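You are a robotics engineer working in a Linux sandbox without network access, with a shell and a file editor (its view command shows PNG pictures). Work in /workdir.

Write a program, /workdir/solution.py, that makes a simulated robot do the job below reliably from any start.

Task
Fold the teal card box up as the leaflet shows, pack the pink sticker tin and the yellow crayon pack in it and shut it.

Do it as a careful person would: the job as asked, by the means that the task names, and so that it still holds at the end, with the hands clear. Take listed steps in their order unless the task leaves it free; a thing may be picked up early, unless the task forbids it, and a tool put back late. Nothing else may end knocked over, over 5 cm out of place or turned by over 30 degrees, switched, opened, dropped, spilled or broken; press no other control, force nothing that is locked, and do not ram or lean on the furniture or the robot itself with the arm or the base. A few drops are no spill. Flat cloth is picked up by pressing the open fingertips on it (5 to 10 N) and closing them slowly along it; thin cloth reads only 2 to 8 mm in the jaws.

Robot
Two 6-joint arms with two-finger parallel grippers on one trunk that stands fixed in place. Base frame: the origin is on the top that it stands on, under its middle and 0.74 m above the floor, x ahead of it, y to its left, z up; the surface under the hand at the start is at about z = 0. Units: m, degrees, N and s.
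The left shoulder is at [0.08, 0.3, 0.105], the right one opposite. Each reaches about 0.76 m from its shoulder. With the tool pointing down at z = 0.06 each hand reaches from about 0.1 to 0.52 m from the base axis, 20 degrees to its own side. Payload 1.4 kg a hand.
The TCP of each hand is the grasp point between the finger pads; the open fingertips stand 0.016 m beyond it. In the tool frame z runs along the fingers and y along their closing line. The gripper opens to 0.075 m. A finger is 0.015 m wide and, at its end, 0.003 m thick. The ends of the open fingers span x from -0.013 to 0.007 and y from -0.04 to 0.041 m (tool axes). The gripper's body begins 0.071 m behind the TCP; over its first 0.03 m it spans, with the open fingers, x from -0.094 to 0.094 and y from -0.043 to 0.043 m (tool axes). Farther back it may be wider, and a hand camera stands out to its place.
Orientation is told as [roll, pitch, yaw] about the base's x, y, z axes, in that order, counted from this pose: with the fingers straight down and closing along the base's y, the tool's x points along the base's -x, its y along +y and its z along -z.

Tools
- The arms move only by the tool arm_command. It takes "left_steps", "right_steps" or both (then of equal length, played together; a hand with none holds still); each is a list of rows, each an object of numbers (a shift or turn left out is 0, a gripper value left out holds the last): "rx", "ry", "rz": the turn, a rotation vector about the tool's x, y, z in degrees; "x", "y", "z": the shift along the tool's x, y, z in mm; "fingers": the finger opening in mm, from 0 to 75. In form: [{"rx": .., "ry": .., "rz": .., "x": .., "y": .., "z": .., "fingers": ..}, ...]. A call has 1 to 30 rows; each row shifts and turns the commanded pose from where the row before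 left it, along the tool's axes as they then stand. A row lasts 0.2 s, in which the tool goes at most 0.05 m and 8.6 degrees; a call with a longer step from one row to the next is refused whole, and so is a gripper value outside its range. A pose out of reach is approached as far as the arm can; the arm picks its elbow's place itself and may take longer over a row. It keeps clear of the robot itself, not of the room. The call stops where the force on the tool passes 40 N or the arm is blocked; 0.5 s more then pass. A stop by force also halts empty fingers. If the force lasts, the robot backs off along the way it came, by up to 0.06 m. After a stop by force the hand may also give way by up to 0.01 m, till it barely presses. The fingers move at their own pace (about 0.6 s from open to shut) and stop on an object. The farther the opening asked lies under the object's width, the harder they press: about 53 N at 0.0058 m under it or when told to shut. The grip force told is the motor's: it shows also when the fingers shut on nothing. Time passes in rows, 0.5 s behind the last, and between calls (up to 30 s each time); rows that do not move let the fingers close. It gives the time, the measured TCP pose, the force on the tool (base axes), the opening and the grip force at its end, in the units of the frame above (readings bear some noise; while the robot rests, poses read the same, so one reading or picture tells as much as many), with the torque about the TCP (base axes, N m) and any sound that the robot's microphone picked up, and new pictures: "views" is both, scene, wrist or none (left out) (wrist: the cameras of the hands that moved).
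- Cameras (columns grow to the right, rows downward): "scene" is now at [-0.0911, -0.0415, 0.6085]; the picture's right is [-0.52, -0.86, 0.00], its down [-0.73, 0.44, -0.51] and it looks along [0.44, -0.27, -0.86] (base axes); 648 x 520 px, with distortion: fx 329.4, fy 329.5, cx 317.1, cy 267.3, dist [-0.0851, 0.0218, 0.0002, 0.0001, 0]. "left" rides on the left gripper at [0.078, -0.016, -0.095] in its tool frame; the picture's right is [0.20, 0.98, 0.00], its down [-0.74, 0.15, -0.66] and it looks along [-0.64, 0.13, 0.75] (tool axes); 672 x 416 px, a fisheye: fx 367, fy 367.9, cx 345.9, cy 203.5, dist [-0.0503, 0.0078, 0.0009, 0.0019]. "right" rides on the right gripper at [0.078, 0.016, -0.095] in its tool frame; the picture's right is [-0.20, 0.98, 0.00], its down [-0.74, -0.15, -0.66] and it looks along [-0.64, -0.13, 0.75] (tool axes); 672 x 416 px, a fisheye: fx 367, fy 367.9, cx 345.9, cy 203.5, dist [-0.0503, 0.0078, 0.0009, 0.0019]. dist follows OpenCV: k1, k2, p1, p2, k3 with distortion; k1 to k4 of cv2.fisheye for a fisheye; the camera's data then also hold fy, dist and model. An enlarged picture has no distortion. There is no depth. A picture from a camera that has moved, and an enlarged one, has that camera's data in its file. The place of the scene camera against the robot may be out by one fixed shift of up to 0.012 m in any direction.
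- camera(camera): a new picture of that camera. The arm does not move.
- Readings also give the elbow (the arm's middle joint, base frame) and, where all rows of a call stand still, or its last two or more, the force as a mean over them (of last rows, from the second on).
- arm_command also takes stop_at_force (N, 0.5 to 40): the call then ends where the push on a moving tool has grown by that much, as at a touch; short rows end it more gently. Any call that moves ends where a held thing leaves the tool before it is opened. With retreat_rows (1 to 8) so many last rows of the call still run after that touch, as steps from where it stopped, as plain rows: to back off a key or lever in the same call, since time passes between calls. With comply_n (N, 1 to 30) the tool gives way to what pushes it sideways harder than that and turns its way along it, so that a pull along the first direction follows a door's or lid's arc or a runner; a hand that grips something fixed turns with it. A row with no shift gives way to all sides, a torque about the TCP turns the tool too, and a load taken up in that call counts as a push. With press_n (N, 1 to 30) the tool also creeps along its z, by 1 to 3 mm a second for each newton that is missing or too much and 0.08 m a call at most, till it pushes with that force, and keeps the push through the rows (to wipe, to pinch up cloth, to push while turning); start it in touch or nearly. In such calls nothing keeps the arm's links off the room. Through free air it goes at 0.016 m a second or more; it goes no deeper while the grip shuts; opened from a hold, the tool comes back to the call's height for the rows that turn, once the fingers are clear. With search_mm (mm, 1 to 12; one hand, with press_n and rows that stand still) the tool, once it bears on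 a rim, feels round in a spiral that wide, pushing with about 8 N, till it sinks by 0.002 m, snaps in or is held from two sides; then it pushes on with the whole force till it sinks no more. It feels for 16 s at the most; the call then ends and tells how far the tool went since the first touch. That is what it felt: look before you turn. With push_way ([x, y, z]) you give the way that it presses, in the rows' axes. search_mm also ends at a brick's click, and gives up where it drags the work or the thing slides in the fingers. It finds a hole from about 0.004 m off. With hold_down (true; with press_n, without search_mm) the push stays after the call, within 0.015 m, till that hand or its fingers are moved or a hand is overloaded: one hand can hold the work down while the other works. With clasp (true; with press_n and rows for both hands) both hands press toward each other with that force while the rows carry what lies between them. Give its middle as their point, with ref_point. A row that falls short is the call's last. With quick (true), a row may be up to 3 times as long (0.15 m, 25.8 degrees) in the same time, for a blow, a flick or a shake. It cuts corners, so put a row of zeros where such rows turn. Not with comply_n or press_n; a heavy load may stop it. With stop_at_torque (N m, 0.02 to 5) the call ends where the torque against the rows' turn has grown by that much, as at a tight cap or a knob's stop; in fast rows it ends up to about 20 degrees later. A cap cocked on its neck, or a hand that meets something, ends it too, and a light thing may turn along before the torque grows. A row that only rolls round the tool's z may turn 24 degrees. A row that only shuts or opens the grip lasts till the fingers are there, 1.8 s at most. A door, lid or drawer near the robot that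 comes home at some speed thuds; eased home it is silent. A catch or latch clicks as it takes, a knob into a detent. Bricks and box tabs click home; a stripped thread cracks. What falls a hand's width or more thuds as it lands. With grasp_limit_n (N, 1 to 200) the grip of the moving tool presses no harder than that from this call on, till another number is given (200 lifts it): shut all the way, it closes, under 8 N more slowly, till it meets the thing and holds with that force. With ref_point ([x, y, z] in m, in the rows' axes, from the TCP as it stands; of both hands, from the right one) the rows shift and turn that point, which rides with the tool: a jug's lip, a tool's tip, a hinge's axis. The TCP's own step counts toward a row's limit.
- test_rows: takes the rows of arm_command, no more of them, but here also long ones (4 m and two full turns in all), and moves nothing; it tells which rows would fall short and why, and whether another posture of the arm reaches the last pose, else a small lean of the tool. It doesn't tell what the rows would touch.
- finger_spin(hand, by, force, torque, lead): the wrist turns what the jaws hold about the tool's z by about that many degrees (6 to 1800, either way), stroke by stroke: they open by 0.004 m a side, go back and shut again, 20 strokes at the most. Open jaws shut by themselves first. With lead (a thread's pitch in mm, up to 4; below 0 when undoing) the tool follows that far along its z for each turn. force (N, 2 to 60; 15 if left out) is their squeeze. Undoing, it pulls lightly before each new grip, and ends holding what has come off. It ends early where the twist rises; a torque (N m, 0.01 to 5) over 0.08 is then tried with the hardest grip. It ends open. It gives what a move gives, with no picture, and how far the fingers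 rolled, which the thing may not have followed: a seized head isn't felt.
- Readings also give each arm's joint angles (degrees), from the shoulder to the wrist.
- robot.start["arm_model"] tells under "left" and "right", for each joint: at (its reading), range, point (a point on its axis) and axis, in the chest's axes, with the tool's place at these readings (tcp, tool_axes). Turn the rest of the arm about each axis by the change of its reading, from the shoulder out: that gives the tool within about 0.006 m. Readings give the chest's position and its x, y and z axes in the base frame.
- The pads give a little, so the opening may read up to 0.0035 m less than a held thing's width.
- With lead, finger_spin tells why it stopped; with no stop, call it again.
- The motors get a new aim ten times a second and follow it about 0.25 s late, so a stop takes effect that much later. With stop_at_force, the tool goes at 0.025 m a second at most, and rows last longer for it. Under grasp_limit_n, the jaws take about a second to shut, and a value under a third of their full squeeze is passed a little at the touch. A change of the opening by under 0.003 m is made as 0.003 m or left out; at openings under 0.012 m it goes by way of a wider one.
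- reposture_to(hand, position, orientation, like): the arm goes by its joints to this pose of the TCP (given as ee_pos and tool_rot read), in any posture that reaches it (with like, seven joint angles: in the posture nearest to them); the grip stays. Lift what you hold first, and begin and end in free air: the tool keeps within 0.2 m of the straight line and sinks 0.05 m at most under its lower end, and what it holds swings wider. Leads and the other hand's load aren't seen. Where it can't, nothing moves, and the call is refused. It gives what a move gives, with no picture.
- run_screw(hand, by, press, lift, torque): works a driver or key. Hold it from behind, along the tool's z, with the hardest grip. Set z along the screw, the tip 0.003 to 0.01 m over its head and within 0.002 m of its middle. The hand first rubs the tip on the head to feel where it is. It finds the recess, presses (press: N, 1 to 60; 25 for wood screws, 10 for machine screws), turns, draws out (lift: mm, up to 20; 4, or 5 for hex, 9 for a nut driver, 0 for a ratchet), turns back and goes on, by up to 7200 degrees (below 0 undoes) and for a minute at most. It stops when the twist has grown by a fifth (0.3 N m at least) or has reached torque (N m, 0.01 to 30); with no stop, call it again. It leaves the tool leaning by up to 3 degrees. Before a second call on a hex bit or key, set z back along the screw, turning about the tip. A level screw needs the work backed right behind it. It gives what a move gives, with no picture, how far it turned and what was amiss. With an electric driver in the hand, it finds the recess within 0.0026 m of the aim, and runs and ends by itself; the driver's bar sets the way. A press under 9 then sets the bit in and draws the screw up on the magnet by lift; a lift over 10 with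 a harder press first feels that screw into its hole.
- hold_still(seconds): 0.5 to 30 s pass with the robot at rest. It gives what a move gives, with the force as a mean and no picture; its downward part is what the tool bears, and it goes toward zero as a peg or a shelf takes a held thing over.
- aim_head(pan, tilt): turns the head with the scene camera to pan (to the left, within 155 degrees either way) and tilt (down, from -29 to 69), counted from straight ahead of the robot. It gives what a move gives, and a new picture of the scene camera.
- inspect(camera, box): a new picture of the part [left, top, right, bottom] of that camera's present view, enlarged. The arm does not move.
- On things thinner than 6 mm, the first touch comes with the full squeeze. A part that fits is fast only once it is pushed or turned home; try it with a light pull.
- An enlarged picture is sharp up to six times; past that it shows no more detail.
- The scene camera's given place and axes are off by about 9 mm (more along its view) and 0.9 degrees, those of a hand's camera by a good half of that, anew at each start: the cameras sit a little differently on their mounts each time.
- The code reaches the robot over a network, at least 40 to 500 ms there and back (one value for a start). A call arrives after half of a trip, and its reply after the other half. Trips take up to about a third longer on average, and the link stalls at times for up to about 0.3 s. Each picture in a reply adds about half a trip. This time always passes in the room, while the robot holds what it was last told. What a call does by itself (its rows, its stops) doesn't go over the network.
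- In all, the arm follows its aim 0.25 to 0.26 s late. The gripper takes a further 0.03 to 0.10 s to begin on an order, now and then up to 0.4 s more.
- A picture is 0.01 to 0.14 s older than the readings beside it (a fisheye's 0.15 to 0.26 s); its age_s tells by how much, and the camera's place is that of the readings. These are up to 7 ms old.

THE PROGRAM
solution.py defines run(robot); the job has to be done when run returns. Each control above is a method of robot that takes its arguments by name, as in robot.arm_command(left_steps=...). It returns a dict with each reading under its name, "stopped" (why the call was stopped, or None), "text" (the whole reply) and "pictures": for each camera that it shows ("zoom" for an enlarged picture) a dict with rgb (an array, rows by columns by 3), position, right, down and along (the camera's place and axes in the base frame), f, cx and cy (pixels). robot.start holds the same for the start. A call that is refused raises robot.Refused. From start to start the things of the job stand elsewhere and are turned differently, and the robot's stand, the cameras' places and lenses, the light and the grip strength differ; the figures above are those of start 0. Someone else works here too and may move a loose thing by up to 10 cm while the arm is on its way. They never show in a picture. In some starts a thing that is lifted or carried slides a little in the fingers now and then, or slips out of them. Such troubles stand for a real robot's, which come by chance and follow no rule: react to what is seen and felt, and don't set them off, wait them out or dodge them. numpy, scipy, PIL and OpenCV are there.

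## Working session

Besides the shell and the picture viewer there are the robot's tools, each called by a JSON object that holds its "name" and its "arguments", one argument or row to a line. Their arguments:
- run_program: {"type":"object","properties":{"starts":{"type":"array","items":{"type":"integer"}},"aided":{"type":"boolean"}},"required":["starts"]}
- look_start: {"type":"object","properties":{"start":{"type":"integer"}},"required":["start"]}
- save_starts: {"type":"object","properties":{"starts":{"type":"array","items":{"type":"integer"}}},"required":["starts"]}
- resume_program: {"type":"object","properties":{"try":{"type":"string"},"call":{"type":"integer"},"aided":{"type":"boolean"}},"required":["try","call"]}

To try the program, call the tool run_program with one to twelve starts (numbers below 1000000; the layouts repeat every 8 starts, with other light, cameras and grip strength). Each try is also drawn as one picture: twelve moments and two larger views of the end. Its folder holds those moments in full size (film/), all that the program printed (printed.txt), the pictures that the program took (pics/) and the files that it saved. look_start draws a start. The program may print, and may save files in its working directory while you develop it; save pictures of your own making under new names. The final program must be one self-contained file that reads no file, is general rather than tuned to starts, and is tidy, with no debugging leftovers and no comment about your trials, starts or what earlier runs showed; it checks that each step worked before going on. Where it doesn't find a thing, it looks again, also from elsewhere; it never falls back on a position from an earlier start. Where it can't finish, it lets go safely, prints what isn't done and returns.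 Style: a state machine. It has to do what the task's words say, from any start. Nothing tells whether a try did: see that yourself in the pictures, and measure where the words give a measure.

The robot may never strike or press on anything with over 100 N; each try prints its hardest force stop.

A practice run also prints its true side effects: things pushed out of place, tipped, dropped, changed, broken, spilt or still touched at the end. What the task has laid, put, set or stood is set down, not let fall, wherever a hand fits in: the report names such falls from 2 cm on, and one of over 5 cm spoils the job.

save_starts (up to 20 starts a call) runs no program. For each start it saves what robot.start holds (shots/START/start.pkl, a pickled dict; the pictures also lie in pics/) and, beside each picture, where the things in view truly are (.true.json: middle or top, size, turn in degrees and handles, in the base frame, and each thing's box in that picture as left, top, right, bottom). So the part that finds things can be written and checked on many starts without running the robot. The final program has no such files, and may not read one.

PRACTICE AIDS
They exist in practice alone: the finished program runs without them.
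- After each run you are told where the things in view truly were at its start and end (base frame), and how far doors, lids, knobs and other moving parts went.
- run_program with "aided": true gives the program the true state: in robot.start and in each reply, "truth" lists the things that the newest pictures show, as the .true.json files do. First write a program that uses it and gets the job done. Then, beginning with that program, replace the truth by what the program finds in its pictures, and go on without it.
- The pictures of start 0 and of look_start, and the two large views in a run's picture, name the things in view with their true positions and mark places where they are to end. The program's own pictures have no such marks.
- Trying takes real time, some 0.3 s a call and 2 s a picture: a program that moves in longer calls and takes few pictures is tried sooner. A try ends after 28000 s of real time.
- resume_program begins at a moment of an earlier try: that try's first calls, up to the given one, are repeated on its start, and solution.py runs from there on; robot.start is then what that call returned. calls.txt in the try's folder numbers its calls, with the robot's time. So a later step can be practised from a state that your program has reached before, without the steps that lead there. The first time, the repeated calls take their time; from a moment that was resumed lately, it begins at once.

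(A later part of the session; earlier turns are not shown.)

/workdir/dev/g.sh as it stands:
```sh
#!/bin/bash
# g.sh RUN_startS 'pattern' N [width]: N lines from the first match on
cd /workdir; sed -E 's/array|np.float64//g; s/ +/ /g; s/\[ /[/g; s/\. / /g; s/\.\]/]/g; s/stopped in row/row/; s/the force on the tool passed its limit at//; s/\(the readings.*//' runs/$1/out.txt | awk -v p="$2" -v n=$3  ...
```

```bash
cd /workdir; sed -n 1,420p src/c_sight.py
```

```text
# ---------------------------------------------------------------- pictures

TEAL_LEVEL, BLUR, FACING = 0.15, 0.8, 9.0
CARD_COLOUR = np.array([0.49, 1.0, 0.985])


def disc(size):
    return cv2.getStructuringElement(cv2.MORPH_ELLIPSE, (size, size))


class View:
    """A picture and its camera, whose pose has the picture's right, its down and the line of sight as axes."""

    def __init__(self, picture, gains=1.0):
        self.pose = shift(*np.array(picture["position"]) * 1000)
        self.pose[:3, :3] = Rotation.from_matrix(np.c_[picture["right"], picture["down"], picture["along"]]).as_matrix()
        self.focal = np.array([picture["f"], picture.get("fy", picture["f"])])
        self.centre = np.array([picture["cx"], picture["cy"]])
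        self.lens, self.fisheye = picture.get("dist", np.zeros(5)), picture.get("model") == "fisheye"
        self.colours = cv2.GaussianBlur((picture["rgb"] * gains).astype(np.float32), (0, 0), 0.8)
        self.size = np.array(self.colours.shape[1::-1])
        red, cool = self.colours[..., 0], self.colours[..., 1:].min(-1)
        self.teal = (cool - red) / (cool + red + 12)
        self.light = self.colours.mean(-1)
        bright = np.percentile(self.light, 85)
        dark = (self.light < 0.42 * bright) & (self.teal < TEAL_LEVEL)
        self.dark = cv2.morphologyEx(dark.astype(np.uint8), cv2.MORPH_OPEN, disc(7)) > 0
        self.blind, self.leaflet = self.dark.copy(), np.zeros_like(self.dark)

    def balance(self):
        """The gains that take out the camera's colour cast, judged by the card; None if too little of it is in view."""
        low, high = np.percentile(self.teal[~self.dark], [10, 98])
        colour = np.median(self.colours[(self.teal >= (low + high) / 2) & ~self.dark], 0)
        return CARD_COLOUR * colour[1] / colour if high - low > 0.32 else None

    def hide(self, centres, radii):
        """Disregard what lies behind these balls."""
        mask = self.blind.astype(np.uint8)
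        for centre, radius in zip(centres, radii):
            way = centre - self.pose[:3, 3]
            if unit(way) @ self.pose[:3, 2] > 0.2 and np.linalg.norm(way) > 1.3 * radius:
                aside = unit(cross(way, self.pose[:3, 0]))
                turns = np.linspace(0, 2 * np.pi, 12)[:, None]
                ring = centre + radius * (aside * np.cos(turns) + cross(unit(way), aside) * np.sin(turns))
                cv2.fillPoly(mask, [self.pixels(ring).astype(np.int32)], 1)
        self.blind = mask > 0

    def covered(self, points):
        """The mask of the hull of those points that lie before the camera."""
        points, mask = points[unit(points - self.pose[:3, 3]) @ self.pose[:3, 2] > 0.2], np.zeros(self.blind.shape, np.uint8)
        return (cv2.fillPoly(mask, [cv2.convexHull(self.pixels(points).astype(np.int32))], 1) if len(points) else mask) > 0

    def evidence(self, mask, unknown=False):
        """A function of points: 1 where the mask holds, -1 where it doesn't, 0 where that can't be seen."""
        layer = cv2.GaussianBlur(np.where(mask, 1, np.where(self.blind, 0, -1)).astype(np.float32) * ~np.asarray(unknown), (0, 0), 1.5)
        return lambda points: self.sample(layer, self.pixels(points))

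    def pixels(self, points, pose=None):
        x, y, z = np.moveaxis(carry(inverse(self.pose if pose is None else pose), points), -1, 0)
        radius, k = np.hypot(x, y) + 1e-9, self.lens
        angle = np.minimum(np.arctan2(radius, z), 1.4 if self.fisheye else 1.15)
        r = angle if self.fisheye else np.tan(angle)
        r = r * np.polyval([k[3], k[2], k[1], k[0], 1] if self.fisheye else [k[4], k[1], k[0], 1], r * r)
        return np.stack([x, y], -1) * (r / radius)[..., None] * self.focal + self.centre

    def rays(self, pixels):
        """Directions in the base frame."""
        flat = (np.asarray(pixels, float) - self.centre) / self.focal
        angles = np.linspace(0, 1.4 if self.fisheye else 1.15, 500)
        table = self.pixels(np.c_[np.sin(angles), 0 * angles, np.cos(angles)], np.eye(4))[:, 0]
        angle = np.interp(np.linalg.norm(flat, axis=-1), (table - self.centre[0]) / self.focal[0], angles)[..., None]
        return np.concatenate([unit(flat) * np.sin(angle), np.cos(angle)], -1) @ self.pose[:3, :3].T

    def on_level(self, pixels, height=0.0):
        rays = self.rays(pixels)
        return self.pose[:3, 3] + rays * ((height - self.pose[2, 3]) / np.minimum(rays[..., 2:], -1e-3))

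    def shows(self, pixels, margin=2):
        return ((pixels >= margin) & (pixels <= self.size - 1 - margin)).all(-1)

    def sample(self, layer, pixels, outside=False):
        column, row = np.moveaxis(np.clip(np.rint(pixels), 0, self.size - 1).astype(int), -1, 0)
        return np.where(self.shows(pixels), layer[row, column], outside)

    def border(self, score, level):
        """Points where the score falls through the level, and the directions in which it does; none beside the robot."""
        slope = np.stack([cv2.Sobel(cv2.GaussianBlur(score, (0, 0), 1.0), cv2.CV_32F, *order) for order in ((1, 0), (0, 1))], -1)
        points = []
        for step in (1, 0), (0, 1):
            here, there = score[:-1, :-1] - level, score[step[1]:, step[0]:][:self.size[1] - 1, :self.size[0] - 1] - level
            row, column = np.nonzero((here * there < 0) & (np.abs(slope[:-1, :-1, step[1]]) >= np.abs(slope[:-1, :-1, step[0]])))
            points.append(np.c_[column, row] + np.outer(here[row, column] / (here - there)[row, column], step))
        points = np.vstack(points)
        column, row = np.rint(points).astype(int).T
        outward = -unit(slope[row, column])
        kept = ~self.beside_dark(points, outward)
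        return points[kept], outward[kept]

    def beside_dark(self, pixels, outward):
        return self.sample(self.dark, pixels + 3 * outward, True) & self.sample(self.dark, pixels + 12 * outward, True)

    def card_border(self):
        points, outward = self.border(self.teal, TEAL_LEVEL)
        points = points + BLUR * outward
        return points, cKDTree(np.c_[points, FACING * outward])

    def nearest(self, pixels, outward):
        """For each point of a foreseen rim, the nearest point of the card's border that faces the same way, and how far off."""
        points, tree = self.card_border
        if not len(points):
            return pixels, np.full(len(pixels), 99.0)
        found = points[tree.query(np.c_[pixels, FACING * outward])[1]]
        distance = np.linalg.norm(found - pixels, axis=-1)
        return found, distance


# ---------------------------------------------------------------- the box in a picture

def along_outline(outline, spacing):
    """Points along an outline and the outward normals there."""
    points, normals = [], []
    for a, b in zip(outline, np.roll(outline, -1, 0)):
        count, normal = int(np.linalg.norm(b - a) / spacing), unit(np.array([b[1] - a[1], a[0] - b[0]]))
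        points += [a + (b - a) * (i + 0.5) / count for i in range(count)]
        normals += [normal * np.sign(cv2.contourArea(outline.astype(np.float32), True))] * count
    return np.array(points), np.array(normals)


def half_planes(outline):
    hull = ConvexHull(outline).equations
    return np.vstack([hull, np.tile(hull[0], (8 - len(hull), 1))])


NAMES = list(PANELS)
RIMS = [along_outline(OUTLINE[name], 4.5) for name in NAMES]
RIM_PANEL = np.repeat(np.arange(len(NAMES)), [len(points) for points, _ in RIMS])
RIM_POINT, RIM_NORMAL = (np.vstack(part) for part in zip(*RIMS))
SLOTS = [(way * x, -74.6, CARD) for x in range(34, 68, 4) for way in (1, -1)]
HALF_PLANES = np.array([half_planes(OUTLINE[name]) for name in NAMES])


def panel_frames(box):
    return np.array(list(box.frames().values()))


def on_panels(frames, panels, local):
    return np.einsum("nij,nj->ni", frames[panels, :3, :3], local) + frames[panels, :3, 3]


def first_hit(frames, eye, points, own):
    """How far behind each point its line of sight first meets a panel other than its own."""
    local_eye = np.einsum("pji,pj->pi", frames[:, :3, :3], eye - frames[:, :3, 3])
    way = (points - eye) @ frames[:, :3, :3]
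    part = (np.sign(local_eye[:, 2:]) * CARD / 2 - local_eye[:, 2:]) / (way[..., 2] + 1e-9)
    met = local_eye[:, None, :2] + part[..., None] * way[..., :2]
    inside = ((met @ HALF_PLANES[..., :2].swapaxes(1, 2) + HALF_PLANES[:, None, :, 2]).max(-1) < 0) & (part > 0)
    inside[own, np.arange(len(points))] = False
    return (np.where(inside, part, np.inf).min(0) - 1) * np.linalg.norm(points - eye, axis=-1)


def is_cut():
    """Which rim points lie on a cut edge, not on a crease."""
    frames = panel_frames(Box(np.eye(4)))
    beyond = on_panels(frames, RIM_PANEL, np.c_[RIM_POINT + 1.6 * RIM_NORMAL, np.zeros(len(RIM_POINT))])
    return np.isinf(first_hit(frames, 1e5 * UP, beyond, RIM_PANEL))


RIM_IS_CUT = is_cut()


class Rim:
    """The points of the box's rim at which this view should pass from teal to something else.

    A cut edge shows the card's pale core, so it gives two such lines where there is card behind it.
    """

    def __init__(self, view, box, pose=None, among=NAMES):
        pose = view.pose if pose is None else pose
        frames, eye = panel_frames(box), pose[:3, 3]
        chosen = np.isin(RIM_PANEL, [NAMES.index(name) for name in among])
        panels, normals = RIM_PANEL[chosen], RIM_NORMAL[chosen]
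        face = np.sign(dot(eye - frames[:, :3, 3], frames[:, :3, 2]))[panels]
        local = np.c_[RIM_POINT[chosen], face * CARD / 2]
        points = on_panels(frames, panels, local)
        out = on_panels(frames, panels, local + np.c_[normals, 0 * face]) - points
        sight, grain = unit(eye - points), np.linalg.norm(eye - points, axis=-1) / view.focal[0]
        along = cross(out, frames[panels, :3, 2])
        across = unit(cross(sight, along))
        across *= np.sign(dot(across, out))[:, None]
        core = np.maximum(-CARD * face * dot(across, frames[panels, :3, 2]), 0)
        deeper, inside, beyond = (first_hit(frames, eye, points + across * aside[:, None], panels)
                                  for aside in (-6 * grain, -2 * grain, core + 2.5 * grain))
        core_shows = RIM_IS_CUT[chosen] & (core > 1.6 * grain) & (beyond > 2.5) & (inside > -1.5)
        near = (core_shows | np.isinf(beyond)) & (inside > -1.5) & ((dot(across, out) > 0.13) | (np.isfinite(inside) & np.isfinite(deeper)))
        far = core_shows & np.isfinite(beyond)
        pixels = view.pixels(points, pose)
        tangent = view.pixels(points + along, pose) - pixels
        outward = unit(tangent[:, ::-1] * [1, -1])
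        outward *= np.sign(dot(outward, view.pixels(points + across, pose) - pixels))[:, None]
        long_enough = np.linalg.norm(tangent, axis=-1) * grain > 0.25
        near, far = near & long_enough, far & long_enough
        panels, local, outward = np.r_[panels[near], panels[far]], np.r_[local[near], local[far] * [1, 1, -1]], np.r_[outward[near], -outward[far]]
        pixels = view.pixels(on_panels(frames, panels, local), pose)
        slots = view.pixels(carry(box.place, SLOTS), pose)
        on_slot = np.linalg.norm(pixels[:, None] - slots, axis=-1).min(1) * grain.mean() < 5
        on_drawing = view.sample(view.leaflet, pixels) & (view.sample(view.teal, pixels + 4 * outward) > TEAL_LEVEL)
        kept = view.shows(pixels, 5) & ~(view.sample(view.blind, pixels - 4 * outward) | view.beside_dark(pixels, outward) | on_slot | on_drawing)
        self.panels, self.local, self.pixels, self.outward = panels[kept], local[kept], pixels[kept], outward[kept]
        self.found, self.distance = view.nearest(self.pixels, self.outward)

    def share(self, names=NAMES, within=2.5):
        """How many of these panels' points are in view, and which share of them is borne out."""
        mine = np.isin(self.panels, [NAMES.index(name) for name in names])
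        return mine.sum(), (self.distance[mine] < within).sum() / max(mine.sum(), 1)


def least_squares(errors, values, spreads, rounds=3):
    """Values that make errors(values) small, with the given spreads about zero; and their covariance."""
    prior = np.diag(1 / np.asarray(spreads, float) ** 2)
    for _ in range(rounds):
        now = errors(values)
        slopes = np.stack([errors(values + 0.01 * step) - now for step in np.eye(len(values))], 1) / 0.01
        weighted = slopes.T / (1 + (now / 1.5) ** 2)
        covariance = np.linalg.inv(weighted @ slopes + prior)
        values = values - covariance @ (weighted @ now + prior @ values)
    return values, covariance


def align(view, model, spreads, reaches, among=NAMES):
    """Fit the values of model(values) -> (box, camera pose) to the picture, looking ever less far for each rim point."""
    values = np.zeros(len(spreads))
    for reach in reaches:
        rim = Rim(view, *model(values), among)
        near = rim.distance < reach

        def errors(trial):
            box, pose = model(trial)
            pixels = view.pixels(on_panels(panel_frames(box), rim.panels[near], rim.local[near]), pose)
            return dot(pixels - rim.found[near], rim.outward[near]) / max(0.25 * reach, 1.0)

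        values, covariance = least_squares(errors, values, spreads, 2)
    return values, covariance, Rim(view, *model(values))


# ---------------------------------------------------------------- finding things

def best_place(evidence, points, weights, middle, reach, step):
    """The place within reach of middle (x, y, yaw) at which the weighted points agree best with the evidence,
    and that agreement, from -1 to 1."""
    middle, reach, step = (np.array(values, float) for values in (middle, reach, step))
    for _ in range(4):
        xs, ys, yaws = (m + s * np.arange(-(r // s), r // s + 1) for m, r, s in zip(middle, reach, step))
        grid = np.array([(x, y, 0) for x in xs for y in ys])
        scores = np.array([evidence(carry(spin("z", yaw), points) + grid[:, None]) @ weights for yaw in yaws])
        turn, spot = np.unravel_index(scores.argmax(), scores.shape)
        middle, reach, step = np.r_[grid[spot, :2], yaws[turn]], np.minimum(reach, 1.3 * step), step / 2.5
    return planar(*middle), scores.max() / np.abs(weights).sum()


NEAR, FAR = (24, 16, 11, 8, 6, 4, 3), (60, 45, 30, 20, 14, 10, 7, 5, 4, 3)


class Fit:
    """The box and the camera's pose, fitted to a picture. Each spread tells how far a value may stray; 0 holds it."""

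    def __init__(self, view, box, place=0, camera=(0, 0), folds=None, reaches=NEAR):
        folds = folds or {}
        spreads = np.r_[place, place, 0.4 * place, np.repeat(camera, 3), list(folds.values())]

        def model(free):
            values = np.zeros(len(spreads))
            values[spreads > 0] = free
            angles = {name: box.folds[name] + change for name, change in zip(folds, values[9:])}
            return box.changed(box.place @ planar(*values[:3]), angles), view.pose @ twist(values[3:9])

        free, covariance, self.rim = align(view, model, spreads[spreads > 0], reaches)
        self.box, self.pose = model(free)
        self.doubts = dict(zip(folds, np.sqrt(np.diag(covariance))[len(free) - len(folds):]))
        self.count, self.share = self.rim.share()

    def merit(self):
        return self.count * (self.share - 0.4)


def place_box(view, box, reach):
    """The box at the place near its own where most of its card falls on teal, and the least of the table beside it."""
    def inset(depth, start):
        return on_panels(panel_frames(home), RIM_PANEL, np.c_[RIM_POINT - depth * RIM_NORMAL, 0 * RIM_PANEL])[RIM_IS_CUT][start::8]

    home = box.changed(HOME)
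    card, beside = np.vstack([inset(5, 0), inset(22, 4)]), inset(-12, 2)
    beside = beside[(beside[:, 2] < 5) & (Room(home.blocks(flat_too=True), None).distance(beside) > 6) & (Room(home.blocks(), None).distance(beside) > 40)]
    evidence = view.evidence(cv2.morphologyEx((view.teal > 0.2).astype(np.uint8), cv2.MORPH_CLOSE, disc(5)) > 0)
    weights = np.r_[np.ones(len(card)), -np.ones(len(beside))]
    return box.changed(best_place(evidence, np.vstack([card, beside]), weights, unplanar(box.place), reach, (15, 15, 6))[0])


def places_near(view, box):
    """The box where it is thought to be, and at the likeliest places that it may have been moved to."""
    return [box] + [place_box(view, box.changed(box.place @ spin("z", turn)), (135, 135, 12)) for turn in (-30, 0, 30)]


def find_blank(view):
    """The flat blank, wherever it lies, and the camera's pose that goes with it."""
    return max((Fit(view, place_box(view, Box(planar(220, 0, yaw)), (150, 330, 18)), 30, (1.0, 12)) for yaw in range(0, 360, 30)),
               key=Fit.merit)


def seek_box(view, box, variants):
    """The box in whichever of these shapes fits the picture best, near its place or farther off."""
    return max((Fit(view, seed, 15, folds=dict.fromkeys(folds, 10.0)) for folds in variants for seed in places_near(view, box.changed(folds=folds))),
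               key=Fit.merit).box


def family(name):
    """A panel and those that hang on it."""
    return [name] + [member for child in NAMES if PANELS[child][0] == name for member in family(child)]


def bent(name, angle):
    """Creases' angles that turn a panel so far; the narrow wall top takes its part of the inner wall's turn."""
    if name != "inner wall":
        return {name: angle}
    top = np.interp(angle, [0, 30, 107, 180], [0, 3, 35, 90])
    return {"wall top": top, name: angle - top}


def shapes_of(name):
    """The ways that a crease may stand. The front wall is seen too little to be sought without what hangs on it."""
    if name == "front wall":
        return [{name: wall} | bent("inner wall", inner) for wall in np.arange(-2, 96, 4.0) for inner in np.arange(0, 184, 7.5)]
    return [bent(name, angle) for angle in np.arange(-66 if name.endswith("ear") else -6, 184 if name == "inner wall" else 122, 2.5)]


def scan_fold(view, box, name, inertia):
    """The box with this crease at the angle that the picture bears out best; inertia: the cost of a degree's change."""
    def merit(trial):
        rim = Rim(view, trial, among=family(name))
        mine = np.isin(rim.panels, [NAMES.index(panel) for panel in shapes[0]])
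        fitting = np.clip(1.6 - rim.distance / 3, 0, 1) - 0.45
        unforeseen = abs(sum(trial.folds.values()) - sum(box.folds.values()))
        return fitting[mine].sum() + np.maximum(fitting[~mine], 0).sum() * 0.7 - inertia * unforeseen

    shapes = shapes_of(name)
    return max([box] + [box.changed(folds=shape) for shape in shapes], key=merit)


CREASES = [name for name in NAMES if name != "base"]


def raised(box):
    return [name for name in CREASES if abs(box.folds[name]) > 4]


def follow(view, box, moved, loose, place=0, camera=(0, 0), reaches=NEAR):
    """Fit the box to a picture; the moved creases are sought anew, and so are the loose ones that don't agree with it."""
    fit = Fit(view, box, place, camera, reaches=reaches)
    given, doubted = view.pose, set(moved)
    for _ in range(2):
        box, view.pose = fit.box, fit.pose
        for name in loose:
            count, share = Rim(view, box, among=[name]).share(within=3.5)
            if name != "wall top" and (name in moved or count > 5 and share < 0.6):
                box = scan_fold(view, box, name, 0.03 if name in doubted else 0.07)
                doubted |= set(shapes_of(name)[0])
        moved, spreads = (), dict.fromkeys(raised(box), 2.0) | dict.fromkeys(doubted, 8.0)
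        fit = Fit(view, box, place, camera, {name: spreads[name] for name in loose if name in spreads}, (7, 5, 4, 3))
    view.pose = given
    return fit


SHEET = shift(0, -96, 0) @ spin("x", -26)
SHEET_CORNERS = carry(SHEET, [(u, 0, w) for u in (-215, 215) for w in (0, 300)])
SHEET_RIM = carry(SHEET, [(u, 0, w) for u in range(-180, 181, 30) for w in (10, 130, 260)])
DRAWINGS = [(u, w) for u in (-147, -50, 48, 151) for w in (142, 230)] + [(u + aside, 52) for u in (-100, 101) for aside in (-22, 22)]
MARGINS = ([(u, w) for u in (-200, -98, 0, 100, 202) for w in (120, 185, 280)] + [(u, 52) for u in (-185, -25, 0, 35, 170)]
           + [(u, w) for u in (-147, -50, 48, 151) for w in (98, 187)])
LOW_DRAWINGS = ([(-151, 59), (-111, 91), (-48, 67), (-49, 45), (-86, 17), (-150, 43)], [(64, 16), (138, 16), (138, 84), (64, 84)])


def find_leaflet(view, box):
    """The leaflet's place, by its drawings, or None."""
    evidence = view.evidence(view.teal > table_tint(view, box) + 0.13, view.covered(np.vstack(list(box.corners().values()))))
    spots = [(u, w + up) for u, w in DRAWINGS for up in (-12, 12)] + MARGINS
    weights = np.repeat([1.0, -0.7], [2 * len(DRAWINGS), len(MARGINS)])
    place, score = best_place(evidence, carry(SHEET, np.insert(spots, 1, 0, 1)), weights, (480, 0, -90), (200, 450, 60), (18, 18, 6))
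    if score < 0.4:
        return None
    rim, outward = map(np.vstack, zip(*(along_outline(np.array(drawing, float), 8) for drawing in LOW_DRAWINGS)))
    spots, weights = np.vstack([spots, rim - 3 * outward, rim + 3 * outward]), np.r_[weights, np.repeat([0.5, -0.5], len(rim))]
    return best_place(evidence, carry(SHEET, np.insert(spots, 1, 0, 1)), weights, unplanar(place), (18, 18, 6), (3, 3, 1))[0]


def table_tint(view, box):
    """The teal score of the table top beside the box."""
    pixels = view.pixels(carry(box.place, [(u, v, 0) for u in (-165, 165) for v in range(-200, 340, 10)]))
    tints = view.sample(view.teal, pixels)[~view.sample(view.blind, pixels, True)]
    return np.percentile(tints, 35) if len(tints) else -0.08


TABLE = np.array([360.0, 645.0])


def find_table(views, box, leaflet):
    """The table's middle, with x pointing to the wall behind the leaflet; it is warmer in colour than walls and floor."""
    tint, span = table_tint(views[0], box), np.arange(-1600, 1600, 8)
    cells = np.stack(np.meshgrid(span, span, [0], indexing="ij"), -1)[:, :, 0]
    seen = sum(view.evidence(np.abs(cv2.GaussianBlur(view.teal, (0, 0), 1.5) - tint) < 0.028,
                             view.blind | view.covered(carry(leaflet, SHEET_CORNERS)) | (view.teal > 0.1))(cells) for view in views)
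    rim, outward = along_outline(np.array(mirrored([TABLE * [1, -1], TABLE])), 40)
    aside = np.array([-60, -20, 20, 60])
    spots = np.insert((rim + aside[:, None, None] * outward).reshape(-1, 2), 2, 0, 1)
    return best_place(lambda points: seen[tuple(np.moveaxis(np.searchsorted(span[:-1], points[..., :2] - 4), -1, 0))], spots,
                      np.repeat(-np.sign(aside), len(rim)), (300, 0, unplanar(leaflet)[2] + 90), (240, 540, 32), (30, 30, 4))[0]


ITEMS = {"pink sticker tin": np.array([85.0, 54.0, 17.0]), "yellow crayon pack": np.array([100.0, 50.0, 16.0])}
```

```bash
cd /workdir; sed -n 420,575p src/c_sight.py; sed -n 252,262p src/f_job.py; cat /tmp/t3.py; cat dev/v.py
```

```text
ITEMS = {"pink sticker tin": np.array([85.0, 54.0, 17.0]), "yellow crayon pack": np.array([100.0, 50.0, 16.0])}
CLEARLY = 3.0


def on_table(table, points):
    """How far within the table's edges the points lie."""
    return (TABLE - np.abs(carry(inverse(table), points)[..., :2])).min(-1)


def find_item(view, name, table):
    """The place of the item, by its colour and outline, and by how many mm the outline misses; None if it is not in view."""
    red, green, blue = np.moveaxis(view.colours / (view.colours.sum(-1, keepdims=True) + 30), -1, 0)
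    if name.startswith("pink"):
        own, coloured_from = (red + blue - 2 * green > 0.05) & (red > green), 12.0
    else:
        own, coloured_from = (red + green - 2 * blue > 0.24) & (red > green - 0.02), 0.0
    size, found = ITEMS[name], []
    top = along_outline(np.array(mirrored([(size[0] / 2, -size[1] / 2), size[:2] / 2])), 2)[0]
    body = np.vstack([np.c_[top, np.full(len(top), z)] for z in (coloured_from, size[2])])
    ways = np.array([(np.cos(turn), np.sin(turn)) for turn in np.radians(np.arange(0, 360, 10))]).T
    own = cv2.morphologyEx(cv2.morphologyEx(own.astype(np.uint8), cv2.MORPH_CLOSE, disc(5)), cv2.MORPH_OPEN, disc(5))
    for blob in cv2.findContours(own, cv2.RETR_EXTERNAL, cv2.CHAIN_APPROX_NONE)[0]:
        outline = view.on_level(blob[:, 0], size[2])
        (x, y), (length, width), yaw = cv2.minAreaRect(outline[:, :2].astype(np.float32))
        if not 0.12 < length * width / (size[0] * size[1]) < 2.2 or on_table(table, [x, y, 0]) < -50:
            continue
        guess, outermost = planar(x, y, yaw + 90 * (width > length)), blob[(blob[:, 0] @ ways).argmax(0), 0]
        cut = view.beside_dark(outermost, ways.T) | view.sample(view.blind & ~view.dark, outermost + 4 * ways.T, True)

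        def errors(values):
            beyond = (view.pixels(carry(guess @ planar(*values), body)) @ ways).max(0) - dot(outermost, ways.T) - 0.5
            return np.where(cut, np.minimum(beyond, 0), beyond)

        values = least_squares(errors, np.zeros(3), [20, 20, 15], 8)[0]
        grain = np.linalg.norm(outline[0] - view.pose[:3, 3]) / view.focal[0]
        miss = (np.percentile(np.abs(errors(values)), 80) - 0.5) * grain + 60 * max(cut.mean() - 0.3, 0)
        found.append((guess @ planar(*values), miss))
    return min(found, key=lambda fit: fit[1], default=None)


# ---------------------------------------------------------------- the eyes

FINGERTIPS = np.array([[5.0, -39.0, TIP], [5.0, 39.0, TIP]])


def find_fingertips(views, mount):
    """Pixels of the open fingers' tips: whatever passes behind them, they stay dark in all of the views."""
    light, tips = np.max([view.colours[..., 1] / np.percentile(view.light, 85) for view in views], 0), []
    for column, row in views[0].pixels(FINGERTIPS, mount).astype(int):
        patch = cv2.resize(light[row - 45:row + 60, column - 45:column + 45], None, fx=4, fy=4, interpolation=cv2.INTER_CUBIC)
        level = np.percentile(patch[-80:], 12) * 0.5 + np.percentile(patch[:80], 3) * 0.5
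        _, labels, sizes, _ = cv2.connectedComponentsWithStats((patch < level).astype(np.uint8))
        rows, columns = np.nonzero(labels == 1 + sizes[1:, cv2.CC_STAT_AREA].argmax())
        tips.append((np.array([columns[rows < rows.min() + 12].mean(), rows.min()]) - 1.5) / 4 + [column - 45, row - 45])
    return np.array(tips)


class Eyes:
    """The three cameras, and what has been found out about their mounts and about the arms' readings."""

    def __init__(self, rig):
        self.rig, self.whole, self.head_error, self.leaflet = rig, None, HOME, None
        self.gains, self.mounts, self.offsets = {}, {}, {hand: np.zeros(6) for hand in HANDS}

    def balanced(self, camera, picture):
        if camera not in self.gains and (gains := View(picture).balance()) is not None:
            self.gains[camera] = gains
        return View(picture, self.gains.get(camera, 1.0))

    def hide_arms(self, view, own=None):
        for arm in self.rig.arms.values():
            first = HAND_COUNT if arm is own else 0
            view.hide(balls(arm.hand, arm.joints()[None], arm.gap())[0, first:], BALL_RADII[first:] + 3)
        if self.leaflet is not None:
            view.leaflet = view.covered(carry(self.leaflet, SHEET_RIM))
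        return view

    def from_head(self, picture):
        view = self.balanced("scene", picture)
        view.pose = view.pose @ self.head_error
        return self.hide_arms(view)

    def scene(self, pan=None, tilt=62):
        """The head's whole view; with a pan, after turning it."""
        reply = self.rig.ask("camera", camera="scene") if pan is None else self.rig.ask("aim_head", pan=pan, tilt=tilt)
        self.whole = self.from_head(reply["pictures"]["scene"])
        return self.whole

    def close_up(self, points):
        """The head's view of these points, enlarged."""
        pixels = self.whole.pixels(points)
        low, high = np.clip(pixels.min(0) - 16, 0, self.whole.size - 60), np.clip(pixels.max(0) + 16, 60, self.whole.size)
        return self.from_head(self.rig.ask("inspect", camera="scene", box=[int(v) for v in (*low, *high)])["pictures"]["zoom"])

    def wrist(self, arm):
        """The hand's view, once it has come to rest."""
        view = self.balanced(arm.hand, arm.stay(2, views="wrist")["pictures"][arm.hand])
        view.pose = arm.pose() @ self.mounts.setdefault(arm.hand, inverse(arm.reading()) @ view.pose)
        return self.hide_arms(view, arm)

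    def set_mount(self, hand, views):
        """Find the hand's camera against its own open fingertips."""
        mount, tips = self.mounts[hand], find_fingertips(views, self.mounts[hand])

        def errors(values):
            return 2 * (views[0].pixels(FINGERTIPS, mount @ twist(values)) - tips).ravel()

        values = least_squares(errors, np.zeros(6), [0.4, 0.4, 0.4, 6, 6, 6], 8)[0]
        P("mount", hand, values[3:], errors(values))
        if np.abs(errors(values)).max() > 4 or np.abs(values).max() > 18:
            raise Hitch("the fingertips are not seen")
        self.mounts[hand] = mount @ twist(values)

    def solve(self, shots):
        """Find the joints' offsets from (hand, read joints, camera pose by the head's reckoning); gives the frame that
        puts that reckoning right."""
        def errors(values):
            offsets = dict(zip(HANDS, values[3:].reshape(2, 6)))
            return np.concatenate([untwist(inverse(pose_at(hand, joints + offsets[hand])) @ planar(*values[:3]) @ pose
                                           @ inverse(self.mounts[hand])) / [0.6, 0.6, 0.6, 2, 2, 2] for hand, joints, pose in shots])

        values = np.zeros(15)
        for softness in 12, 4, 1:
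            values = least_squares(lambda trial: errors(trial) / softness, values, [15, 15, 1.5] + [2.0] * 12)[0]
        self.offsets = dict(zip(HANDS, values[3:].reshape(2, 6)))
        self.forget()
        self.debug = ("solve", values, "rms", np.sqrt((errors(values).reshape(-1, 6) ** 2).mean(0)) * [0.6, 0.6, 0.6, 2, 2, 2])
        return planar(*values[:3])

    def forget(self):
        """Go back to the offsets that hold best everywhere."""
        for hand in HANDS:
            self.rig.offsets[hand][:] = self.offsets[hand]

    def register(self, arm, box, loose, needed):
        """Set the arm's offsets to those that hold just here, by how its camera sees the box; gives the box as seen."""
        view = self.wrist(arm)
        fit = Fit(view, box, camera=(0.8, 6), folds={name: 1.5 for name in raised(box) if name in loose}, reaches=FAR[1:])
        if fit.count >= 30 and fit.share < 0.75:
            closer = follow(view, box, (), loose, camera=(0.8, 6), reaches=FAR[1:])
            P("   closer", fit.count, round(fit.share, 2), closer.count, round(closer.share, 2))
            fit = closer if closer.share > 0.85 and closer.merit() > fit.merit() + 15 else fit
        true = fit.pose @ inverse(self.mounts[arm.hand])
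        error = true[:3, 3] - arm.pose()[:3, 3]
        if fit.count < 70 or fit.share < 0.8 or np.linalg.norm(error) > 8: P("   register", arm.hand, fit.count, round(fit.share, 2), error)
        if fit.count < 30 and not needed:
            return box
        if fit.count < 30 or fit.share < 0.62 or np.linalg.norm(error) > 22:
            raise Hitch("the box is not where it was seen")
        arm.offsets += joints_for(arm.hand, true) - arm.joints()
        return fit.box
        card = np.vstack([np.linspace(a, b, int(np.linalg.norm(b - a) / 30) + 2)[1:]
                          for corners in box.changed(HOME).corners().values() for a, b in zip(corners, np.roll(corners, 1, 0))])
        card, around = card[np.unique(np.round(card / 15), axis=0, return_index=True)[1]], self.around
        return np.array([distances(carry(place, card)) for place in places])

    def is_free(self, start, goal):
        """Whether the box has its room on the way between two places, or at least what it has at the way's ends."""
        room = self.room_for_box(glide(start, goal, 12), self.box)
        return (room >= np.minimum(BOX_ROOM, room[[0, -1]].min(0) - 1)).all()

    def mover(self, start, goal):
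from v import *
import solution as S
b=layout(1); b.items={}
room=b.around
slants=[(t,l,0) for t in (-45,-30,-14,0,14,27,42,55) for l in (-30,-16,0,16,30)]
H=np.array([p for _,p in holds_at([(0,0,0)],17,range(0,360,20),slants)])
def best(x,y,hand):
    P_=shift(x,y,0)@H; J=joints_for(hand,P_); ok=room.joint_room(hand,J)>1
    if not ok.any(): return -99
    c=room.including([],idle_cover(room,hand)).clearance(hand,J[ok],0,True); return c.max()
for plate in ([48,112,48],[40,102,14]):
    S.FOOT_PLATE[:]=plate; print(plate)
    for x in range(100,-41,-20):
        print('%4d'%x,' '.join('%4.0f/%-4.0f'%(best(x,y,'left'),best(x,y,'right')) for y in range(-60,-281,-30)))
import sys,os,pickle,time; sys.path.insert(0,'/workdir'); os.chdir('/tmp')
from solution import *
import solution
from PIL import Image
def snaps(run):
    out=[]
    if os.path.exists('/workdir/runs/%s/snaps.pkl'%run): L=pickle.load(open('/workdir/runs/%s/snaps.pkl'%run,'rb'))
    else:
        L=[]; f=open('/workdir/runs/%s/snaps2.pkl'%run,'rb')
        while f.peek(1):
            pics,r,T=pickle.load(f); L.append(({c:p|dict(rgb=cv2.imdecode(p['rgb'],1)) for c,p in pics.items()},r,T))
    for pics,r,T in L:
        for c,p in pics.items(): out.append((c,p,r,T))
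    return out
def tbox(T):
    TRUTH.clear(); TRUTH.update(T); return true_box()
class FakeRig: pass
def reading(r,h):
    pose=shift(*np.array(r[h+'_ee_pos'])*1000); pose[:3,:3]=Rotation.from_euler('xyz',r[h+'_tool_rot'],degrees=True).as_matrix()@DOWN[:3,:3]; return pose
def draw(view,rim,name=None):
    im=view.colours.clip(0,255).astype(np.uint8).copy()
    for p in view.card_border[0]: im[int(round(p[1])),int(round(p[0]))]=(255,255,0)
    for p,d in zip(rim.pixels,rim.distance): cv2.circle(im,tuple(int(round(v)) for v in p),1,(0,255,0) if d<2.5 else (255,0,0),-1)
    if name: Image.fromarray(im).save(name)
    return im
def sheet(ims,cols,name='/tmp/m0.png',scale=1):
    h=max(i.shape[0] for i in ims); w=max(i.shape[1] for i in ims); S=np.zeros((h*((len(ims)+cols-1)//cols),w*cols,3),np.uint8)
    for k,i in enumerate(ims): S[k//cols*h:k//cols*h+i.shape[0],k%cols*w:k%cols*w+i.shape[1]]=i
    Image.fromarray(cv2.resize(S,None,fx=scale,fy=scale,interpolation=cv2.INTER_AREA)).save(name)
def plot(x,y,w=200,h=150):
    im=np.full((h,w,3),255,np.uint8); cv2.rectangle(im,(0,0),(w-1,h-1),(0,0,0)); x0,x1=min(x),max(x); m=np.median(y); y0,y1=m-2.5,m+2.5
    X=lambda a:int(10+(a-x0)/(x1-x0+1e-9)*(w-20)); Y=lambda b:int(h-10-(b-y0)/(y1-y0)*(h-20))
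    cv2.line(im,(X(0),0),(X(0),h),(200,200,200))
    for a,b in zip(x,y): cv2.circle(im,(X(a),Y(b)),2,(200,0,0),-1)
    cv2.putText(im,'x %.1f..%.1f y %.1f+-2.5'%(x0,x1,m),(3,12),0,.38,(0,0,200)); return im
def fake(run,n):
    """Bench with the state n of a run, and a rig that replays readings"""
    class R:
        class Refused(Exception): pass
    S=snaps(run); R.start=S[0][2]; rig=Rig(R); b=Job(rig)
    d=pickle.load(open('/workdir/runs/%s/state_%d.pkl'%(run,n),'rb')); e=b.eyes; e.head_error,e.mounts,e.offsets=d['head'],d['mounts'],d['offsets']; e.forget()
    b.box=Box(*d['box']); b.leaflet,b.table,b.items=d['leaflet'],d['table'] if 'table' in d else planar(310,-60,1),d['items']; e.leaflet=b.leaflet; b.loose=d.get('loose',CREASES); b.packed=d.get('packed',{})
    return b,S
def view_of(b,snap):
    c,p,r,T=snap; b.rig.reply=r; e=b.eyes
    if c in HANDS:
        v=View(p); arm=b.rig.arms[c]; v.pose=arm.pose()@e.mounts[c]; return e.hide_arms(v,arm)
    return e.from_head(p)
def why(b,st,place=None):
    place=b.box.place if place is None else place
    sc,h,se,holds=st.best(place,b.around,-200)
    i=se; se=st.settings[i]; box=st.box.changed(place)
    room=b.around.including(box.blocks(st.touched)); J=joints_for(h,st.key_poses(place)[i])
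    print('score %.1f'%sc,h,se if np.ndim(se[0])<1 else '','cost %.1f'%st.costs[i],'clear',room.clearance(h,J,st.gap,True),'jroom',room.joint_room(h,J))
    W=room.covers(h,J,st.gap).astype(np.float32)
    print('  swept links',st.clear_of_swept(carry(inverse(place),W[None,:,0]),IS_LINK))
    for hold,p in zip(st.holds,holds):
        r2=b.around.including(st.in_the_way(hold,box)); j=joints_for(OTHER[h],p); k=np.abs(place@hold.poses-p).max((1,2)).argmin()
        print('  hold cost %.1f'%hold.costs[k],'clear',r2.clearance(OTHER[h],j,hold.gap,True),'apart',arms_apart(W[hold.span],r2.covers(OTHER[h],j,hold.gap)[0]))
    return J
def top(b,boxes=(),s=0.3):
    im=np.full((int(1000*s),int(1600*s),3),255,np.uint8); px=lambda p:np.c_[(800-np.asarray(p)[:,1])*s,(850-np.asarray(p)[:,0])*s].astype(np.int32)
    rect=lambda F,a,c:carry(F,[(-a,-c,0),(a,-c,0),(a,c,0),(-a,c,0)])
    cv2.fillPoly(im,[px(rect(b.table,*TABLE))],(235,225,205))
    for F,h in b.around.blocks[:2]:
        cv2.polylines(im,[cv2.convexHull(px(carry(F,h*np.array(list(itertools.product((-1,1),repeat=3))))))],True,(90,90,90))
    for h in HANDS: cv2.fillPoly(im,[px(rect(shift(*FOOT[h]),*FOOT_PLATE[:2]))],(60,60,60))
    cv2.circle(im,tuple(int(v) for v in px([[0,0]])[0]),int(42*s),(60,60,60),-1)
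    for c in b.box.corners().values(): cv2.fillPoly(im,[px(c)],(60,160,160)); cv2.polylines(im,[px(c)],True,(0,80,80))
    for o in boxes:
        for c in o.corners().values(): cv2.polylines(im,[px(c)],True,(200,0,0))
    for n,p in b.items.items(): cv2.fillPoly(im,[px(rect(p,*ITEMS[n][:2]/2))],(240,120,170) if 'pink' in n else (230,190,0))
    return im
def layout(l):
    import glob; run='060_start%d'%l; n=min(int(f.split('_')[-1][:-4]) for f in glob.glob('/workdir/runs/%s/state_*.pkl'%run)); b,SN=fake(run,n); T={}
    for s in SN[:8]: T.update(s[3])
    b.items={k:planar(T[k]['centre'][0]*1000,T[k]['centre'][1]*1000,T[k]['yaw']) for k in ITEMS}
    return b
```

```bash
cd /workdir; dev/g.sh 095_start63 'Straighten|RollInner|look|HITCH|STOPPED' 200 200 | sed -n 18,45p; echo; dev/g.sh 095_start60 '.' 2000 190 | grep -n -A32 -m1 'TuckFlap'
```

```text
 over 115 l tip [-30.3 -36.1 47.4] lag [-0.3 10.4 -4.3] F [-3.3 5.4 0.4] gap 36.2 box 256 -236 51 0 rs=116
 over 135 l tip [-30.3 -47 38.4] lag [-0.3 10.3 -2.3] F [-5.8 5.9 1.8] gap 36.2 box 256 -236 51 0 rs=135
 over 180 l tip [-30.6 -51.5 32.5] lag [-0.6 12.7 6.2] F [1.6 3.7 13.9] gap 36.2 box 256 -236 51 0 rbe=-13 rs=142 rfe=-13
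 press l tip [-32 -57.4 18 ] lag [-1.7 6.7 -0.2] F [-2.5 4.6 24.8] gap 36.0 box 256 -236 51 0 rbe=-78 rs=161 rfe=-78
 look 354 0.96 at [256 -236 51] err [-11.2 -0.5 -0.5] | rs=85 rfe=-39 rbe=-39 | STATE 99 3m
MOVE [277.3 -291.3 70.2] 2.1
-- Carry lid 20.0 right call 99
 gripped r tip [96.2 0.3 33.1] lag [-2.4 0.1 -0.3] F [0.1 -0.1 0.5] gap 2.5 box 253 -239 51 0 
 look 326 0.98 at [287 -292 70] err [-12.6 -0.5 -0.3] | | STATE 109 4m
-- LiftEdge left side 19.4 right (-15, 0, -1) call 109
 pinch r tip [-13.8 28.8 1.1] lag [1.2 -3.7 0.1] F [-1.6 0.9 18.8] gap 62.0 box 286 -293 70 0 
 roll r tip [-10.2 25.9 17.1] lag [4.8 7.9 0.4] F [-1.9 -7.9 23.7] gap 50.5 box 285 -294 70 0 ls=9
 look 329 0.98 at [286 -289 71] err [-11.8 -1.2 -0.5] | ls=9 | STATE 122 4m
-- LiftEdge left side 18.7 right (-30, 0, -1) call 122
 pinch r tip [-31.5 28.3 0.3] lag [-1.5 -4.2 0.1] F [-1.8 0.9 20.3] gap 61.5 box 286 -291 71 0 
 roll r tip [-28.3 25.6 17.8] lag [1.7 7.7 0.6] F [-3.5 -6.5 24.8] gap 54.0 box 285 -291 71 0 ls=49
 look 331 0.97 at [285 -287 72] err [-11.9 -0.5 -0.4] | ls=20 | STATE 135 4m
-- FoldOver left side 10.4 right (-15, -30, 0, -1) [50 110] call 135
 hold l tip [50.5 112.6 2.8] lag [0.4 2.5 0 ] F [3.9 2.9 18.2] gap 0.0 box 285 -287 72 0 
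 landed r tip [-14.1 37.3 15.5] lag [0.8 0.2 -0.2] F [0.3 0.2 -0.3] gap 35.7 box 285 -287 72 0 
 error -1.7 -1.7
 hooked r tip [-16.1 30.4 20.8] lag [-1.1 2.9 -2.4] F [-0.1 2.3 -0.5] gap 36.0 box 286 -287 73 0 ls=24
 over 95 r tip [-23.1 -6.5 53.5] lag [-8.1 12.2 -6.2] F [-4.7 5.7 0.6] gap 36.0 box 292 -284 75 2 ls=69 bw=2 rs=88
 over 115 r tip [-21.9 -30.6 49.2] lag [-6.9 9.7 -5 ] F [-3.2 3.4 2.1] gap 36.0 box 292 -283 76 0 ls=101 fw=2 rs=88
 over 135 r tip [-18.4 -43.7 41.7] lag [-3.4 9.2 -2.3] F [0.1 3.7 1.4] gap 36.0 box 292 -284 76 0 lfe=-2 ls=121 fw=2 wt=2 rs=88
 over 180 r tip [-18.1 -55.3 29.3] lag [-3.1 8.3 3.4] F [-4 4.6 20.6] gap 35.7 box 292 -284 76 0 lfe=-6 ls=141 lbe=-6 fw=2 wt=2 rs=88
 press r tip [-15.7 -58.4 23.2] lag [-0.7 5.2 -0.3] F [-4.2 5.1 26.5] gap 35.5 box 292 -284 76 0 lfe=-26 ls=148 lbe=-26 fw=2 wt=2 rs=88
 look 386 0.88 at [292 -284 76] err [-12.1 -1.1 -0.5] | rs=88 ls=82 lfe=-10 lbe=-11 | STATE 157 5m

284:-- TuckFlap lid 8.4 left (0, (110.0), 75, 0, 1) [-0 -77] [6.3 -55 ] call 683
285- hold r tip [-1.3 -70.2 55.3] lag [-3.7 7.7 0.3] F [1.3 1.1 7.4] gap 0.0 box 260 -177 -7 0 
286- pushed l tip [-3.5 23.5 151.3] lag [-0.7 0 2.1] F [-2.3 2.2 0.4] gap 0.0 box 260 -177 -7 0 bw=90 l=34
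287- over l tip [-4 45.5 130.6] lag [-0.1 -1 2.6] F [-3.2 3.1 0 ] gap 0.0 box 256 -222 -7 0 bw=90 l=29
288- taken r tip [1.4 47.2 151.3] lag [-0.6 -1.4 -0.3] F [1.3 -0.8 1 ] gap 50.0 box 251 -273 -7 0 bw=74 l=18 lf=36
289- backing l tip [-6.9 180.4 44.6] lag [-0.3 -0.1 0.6] F [-1.4 1.4 -0.5] gap 0.0 box 251 -273 -7 0 bw=41 lf=36
290- poke 57 78 given -8.1 r tip [1.5 44.7 138.3] lag [-0.5 -0.6 -0.1] F [0.1 -0.5 1 ] gap 50.0 box 251 -273 -7 0 bw=41 lf=36
291- poke 59 94 given -8.4 r tip [2.5 48.4 128 ] lag [0.2 -1.3 -0.2] F [0.6 -1.5 1.1] gap 50.0 box 251 -273 -7 0 bw=41 lf=36
292- poke 62 106 given -8.4 r tip [0.8 52.8 118.2] lag [-0.8 -0.8 -0.3] F [1.3 -1.1 0.6] gap 50.0 box 251 -273 -7 0 bw=41 lf=36
293- poke 65 112 given -8.4 r tip [2.2 53.8 110.7] lag [-0.4 -0.1 0.1] F [2.1 0.1 0.2] gap 50.0 box 251 -273 -7 0 bw=41 lf=36
294- poke 66 112 given -8.4 r tip [0.2 47.2 103.4] lag [0.1 0.4 0 ] F [0.1 0 -0.2] gap 35.0 box 251 -273 -7 0 bw=41 lf=36
295- poke 71 112 given -8.4 r tip [-0.4 45 91.1] lag [-0.6 0.3 -0.2] F [1.7 0.6 1.2] gap 38.0 box 251 -273 -7 0 bw=41 lf=36
296- poke 75 111 given -8.4 r tip [1.4 43.8 82 ] lag [0.2 -0.3 0.1] F [0.7 0.4 0.9] gap 38.0 box 251 -273 -7 0 bw=41 lf=36
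297- poke 76 110 given -8.5 r tip [-0.2 43.7 80.2] lag [-0.6 -0.4 0.9] F [-0 0.9 0.1] gap 38.0 box 251 -273 -7 0 bw=41 lf=36
298- on lid l tip [-5.2 180.9 86.2] lag [-0.9 -0.5 3.2] F [-0.7 1 2.6] gap 0.0 box 239 -365 -7 0 bw=38 l=17 lf=36
299- left r tip [1.7 102.5 106.8] lag [-0.4 0.9 -0.7] F [-0.5 1.4 -0.8] gap 54.0 box 239 -365 -7 0 bw=38 l=17 lf=36
300- home l tip [-5.3 207.4 61.1] lag [-0.8 -0.5 1.5] F [-0.1 1.8 0.7] gap 0.0 box 232 -394 -8 0 bw=31 lf=37
301- unsure 258 0.03
302- unsure 254 0.13
303- unsure 254 0.13
304- unsure 254 0.13
305- unsure 254 0.13
306- no way right [427.5 454.1 443.9 1017.1 70.1 39.9 23.7 112.2 6 105 3.6 2 3.5 133.9 159 143.2 130.7 196 63 3.8 21.7 204.9]
307- look 254 0.13 at [232 -419 0] err [4.8 75.7 -46.5] lbe+8 wt+10 iw-9 bw+78 l-15 rlw+27 llw-76 lf-51 | bw=19 l=12 llw=83 | STATE 735 28m
308-HITCH shut the box is not made out
309- unsure 222 0.1
310- unsure 311 0.3
311- unsure 311 0.3
312- unsure 311 0.3
313- unsure 272 0.42
314- look 272 0.42 at [255 -406 21] err [-26.6 60.2 -12.2] rbe-124 lbe-74 wt+10 iw-9 bw+20 llw-49 | llw=89 | STATE 758 30m
315-HITCH recover the box is not made out
316- unsure 238 0.03
```

```bash
cd /workdir; dev/g.sh 095_start57 '.' 2000 170 | grep -A200 -m1 'TuckFlap' | grep -E 'look|^--|HITCH|down' | head -40; cat /tmp/st3.py
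```

```text
-- TuckFlap lid 9.6 left (0, (110.0), 75, 0, 1) [0 -77] [0 -57.6] call 813
 look 290 0.88 at [305 -123 2] err [10.3 -3.2 -0.1] lbe-5 l+5 llw+16 lf+15 | rbe=90 bw=88 l=92 lf=87 | STATE 843 29m
-- PressLid lid 20.0 right call 843
 down r tip [0.1 -46.8 59.4] lag [0.1 1.2 -0.6] F [0.5 0.8 0.2] gap 0.0 box 305 -124 2 0 
 look 299 0.87 at [305 -124 2] err [10.4 -2.5 -0.1] lbe-6 l+4 llw+16 lf-37 | | STATE 848 29m
-- PressLid lid 19.9 right call 848
 down r tip [-0.6 -49.2 58 ] lag [-0.6 -0.2 1 ] F [0.3 1.5 1.1] gap 0.0 box 305 -124 2 0 
 look 312 0.89 at [305 -124 2] err [10.3 -2.5 -0.2] lbe-7 l+9 llw+16 lf-49 | | STATE 855 30m
-- PressLid lid 18.3 right call 855
 down r tip [30.2 -42.7 56.3] lag [0.2 6.3 2.3] F [-1 1 7.1] gap 0.0 box 305 -124 2 0 
 look 313 0.88 at [305 -124 2] err [10.4 -2.6 -0.2] lbe-7 l+19 llw+16 lf-80 | | STATE 860 30m
-- PressLid lid 19.4 right call 860
HITCH shut right arm: row 4 (right hand):  52 N 
 look 321 0.87 at [306 -120 2] err [11.1 -3.5 -0.2] lbe-7 l+23 llw+16 lf-97 | | STATE 868 30m
-- PressLid lid 17.8 right call 868
HITCH shut right arm: row 16 (right hand):  43 N 
 look 318 0.87 at [309 -120 2] err [10.3 -3.1 -0.1] lbe+13 l+25 llw+16 lf-110 | | STATE 875 30m
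-- PressLid lid 19.1 right call 875
HITCH shut right arm: row 28 (right hand):  46 N 
 look 318 0.88 at [309 -120 2] err [10.3 -3.2 -0.1] lbe+13 l+26 llw+16 lf-118 | | STATE 882 31m
-- PressLid lid 17.8 right call 882
HITCH shut right arm: row 28 (right hand):  55 N 
 look 320 0.88 at [309 -120 2] err [10.4 -3 -0.2] lbe+13 l+26 llw+16 lf-122 | | STATE 889 31m
-- PressLid lid 18.9 right call 889
HITCH shut right arm: row 15 (right hand):  44 N 
 look 290 0.87 at [309 -120 2] err [10.4 -3 -0.1] lbe+13 l+3 llw+16 lf+18 | | STATE 898 31m
-- PressLid lid 18.4 right call 898
 down r tip [-29.9 -45.7 55.7] lag [0.1 3.3 4.7] F [-1 0.7 15 ] gap 0.0 box 309 -120 2 0 
 look 332 0.83 at [309 -120 2] err [10.3 -3 -0.2] lbe+14 wt+3 l+41 llw+26 lf-39 | | STATE 905 32m
-- PressLid lid 18.9 right call 905
HITCH shut right arm: row 16 (right hand):  46 N 
 look 368 0.90 at [309 -120 2] err [10.5 -2.6 -0 ] lbe+30 wt+3 l-15 llw+26 lf+91 | | STATE 912 32m
import re,glob,sys,collections
pat=sys.argv[1]; want=sys.argv[2]
for d in sorted(glob.glob('/workdir/runs/%s_start*'%pat)):
    t=re.sub(r'array|np.float64','',open(d+'/out.txt').read()); out=[]
    for blk in t.split('\n-- ')[1:]:
        h=blk.split('\n')[0]
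        if not re.match(want,h): continue
        m=re.match(r'(\w+) ([a-z ]+) (-?[\d.]+) (\w+) (\(.*?\))',h)
        ab=''.join(w[0] for w in m[2].split())
        pk=[int(x) for x in re.findall(r' %s=(-?\d+)'%ab,blk.split(' look ')[0])]
        lk=re.search(r' look .*?\|(.*?)\|',blk); rest=re.findall(r' %s=(-?\d+)'%ab,lk[1]) if lk else []
        pr=re.search(r' (?:press|roll) . tip \[(.*?)\] lag \[(.*?)\] F \[(.*?)\] gap ([\d.]+)',blk)
        st=re.search(r'STOPPED.*\'(\w+:\d+)\'\]',blk)
        f=lambda s:','.join('%.0f'%float(x) for x in s.split())
        out.append('%s %s%s %s>%s %s%s'%(ab,m[4][0],m[5].replace(' ',''),max(pk) if pk else '',rest[0] if rest else '=', (f(pr[1])+'/'+f(pr[3])) if pr and len(sys.argv)>3 else '',' STOP '+st[1] if st else ''))
    print(d[-2:],'; '.join(out))
```

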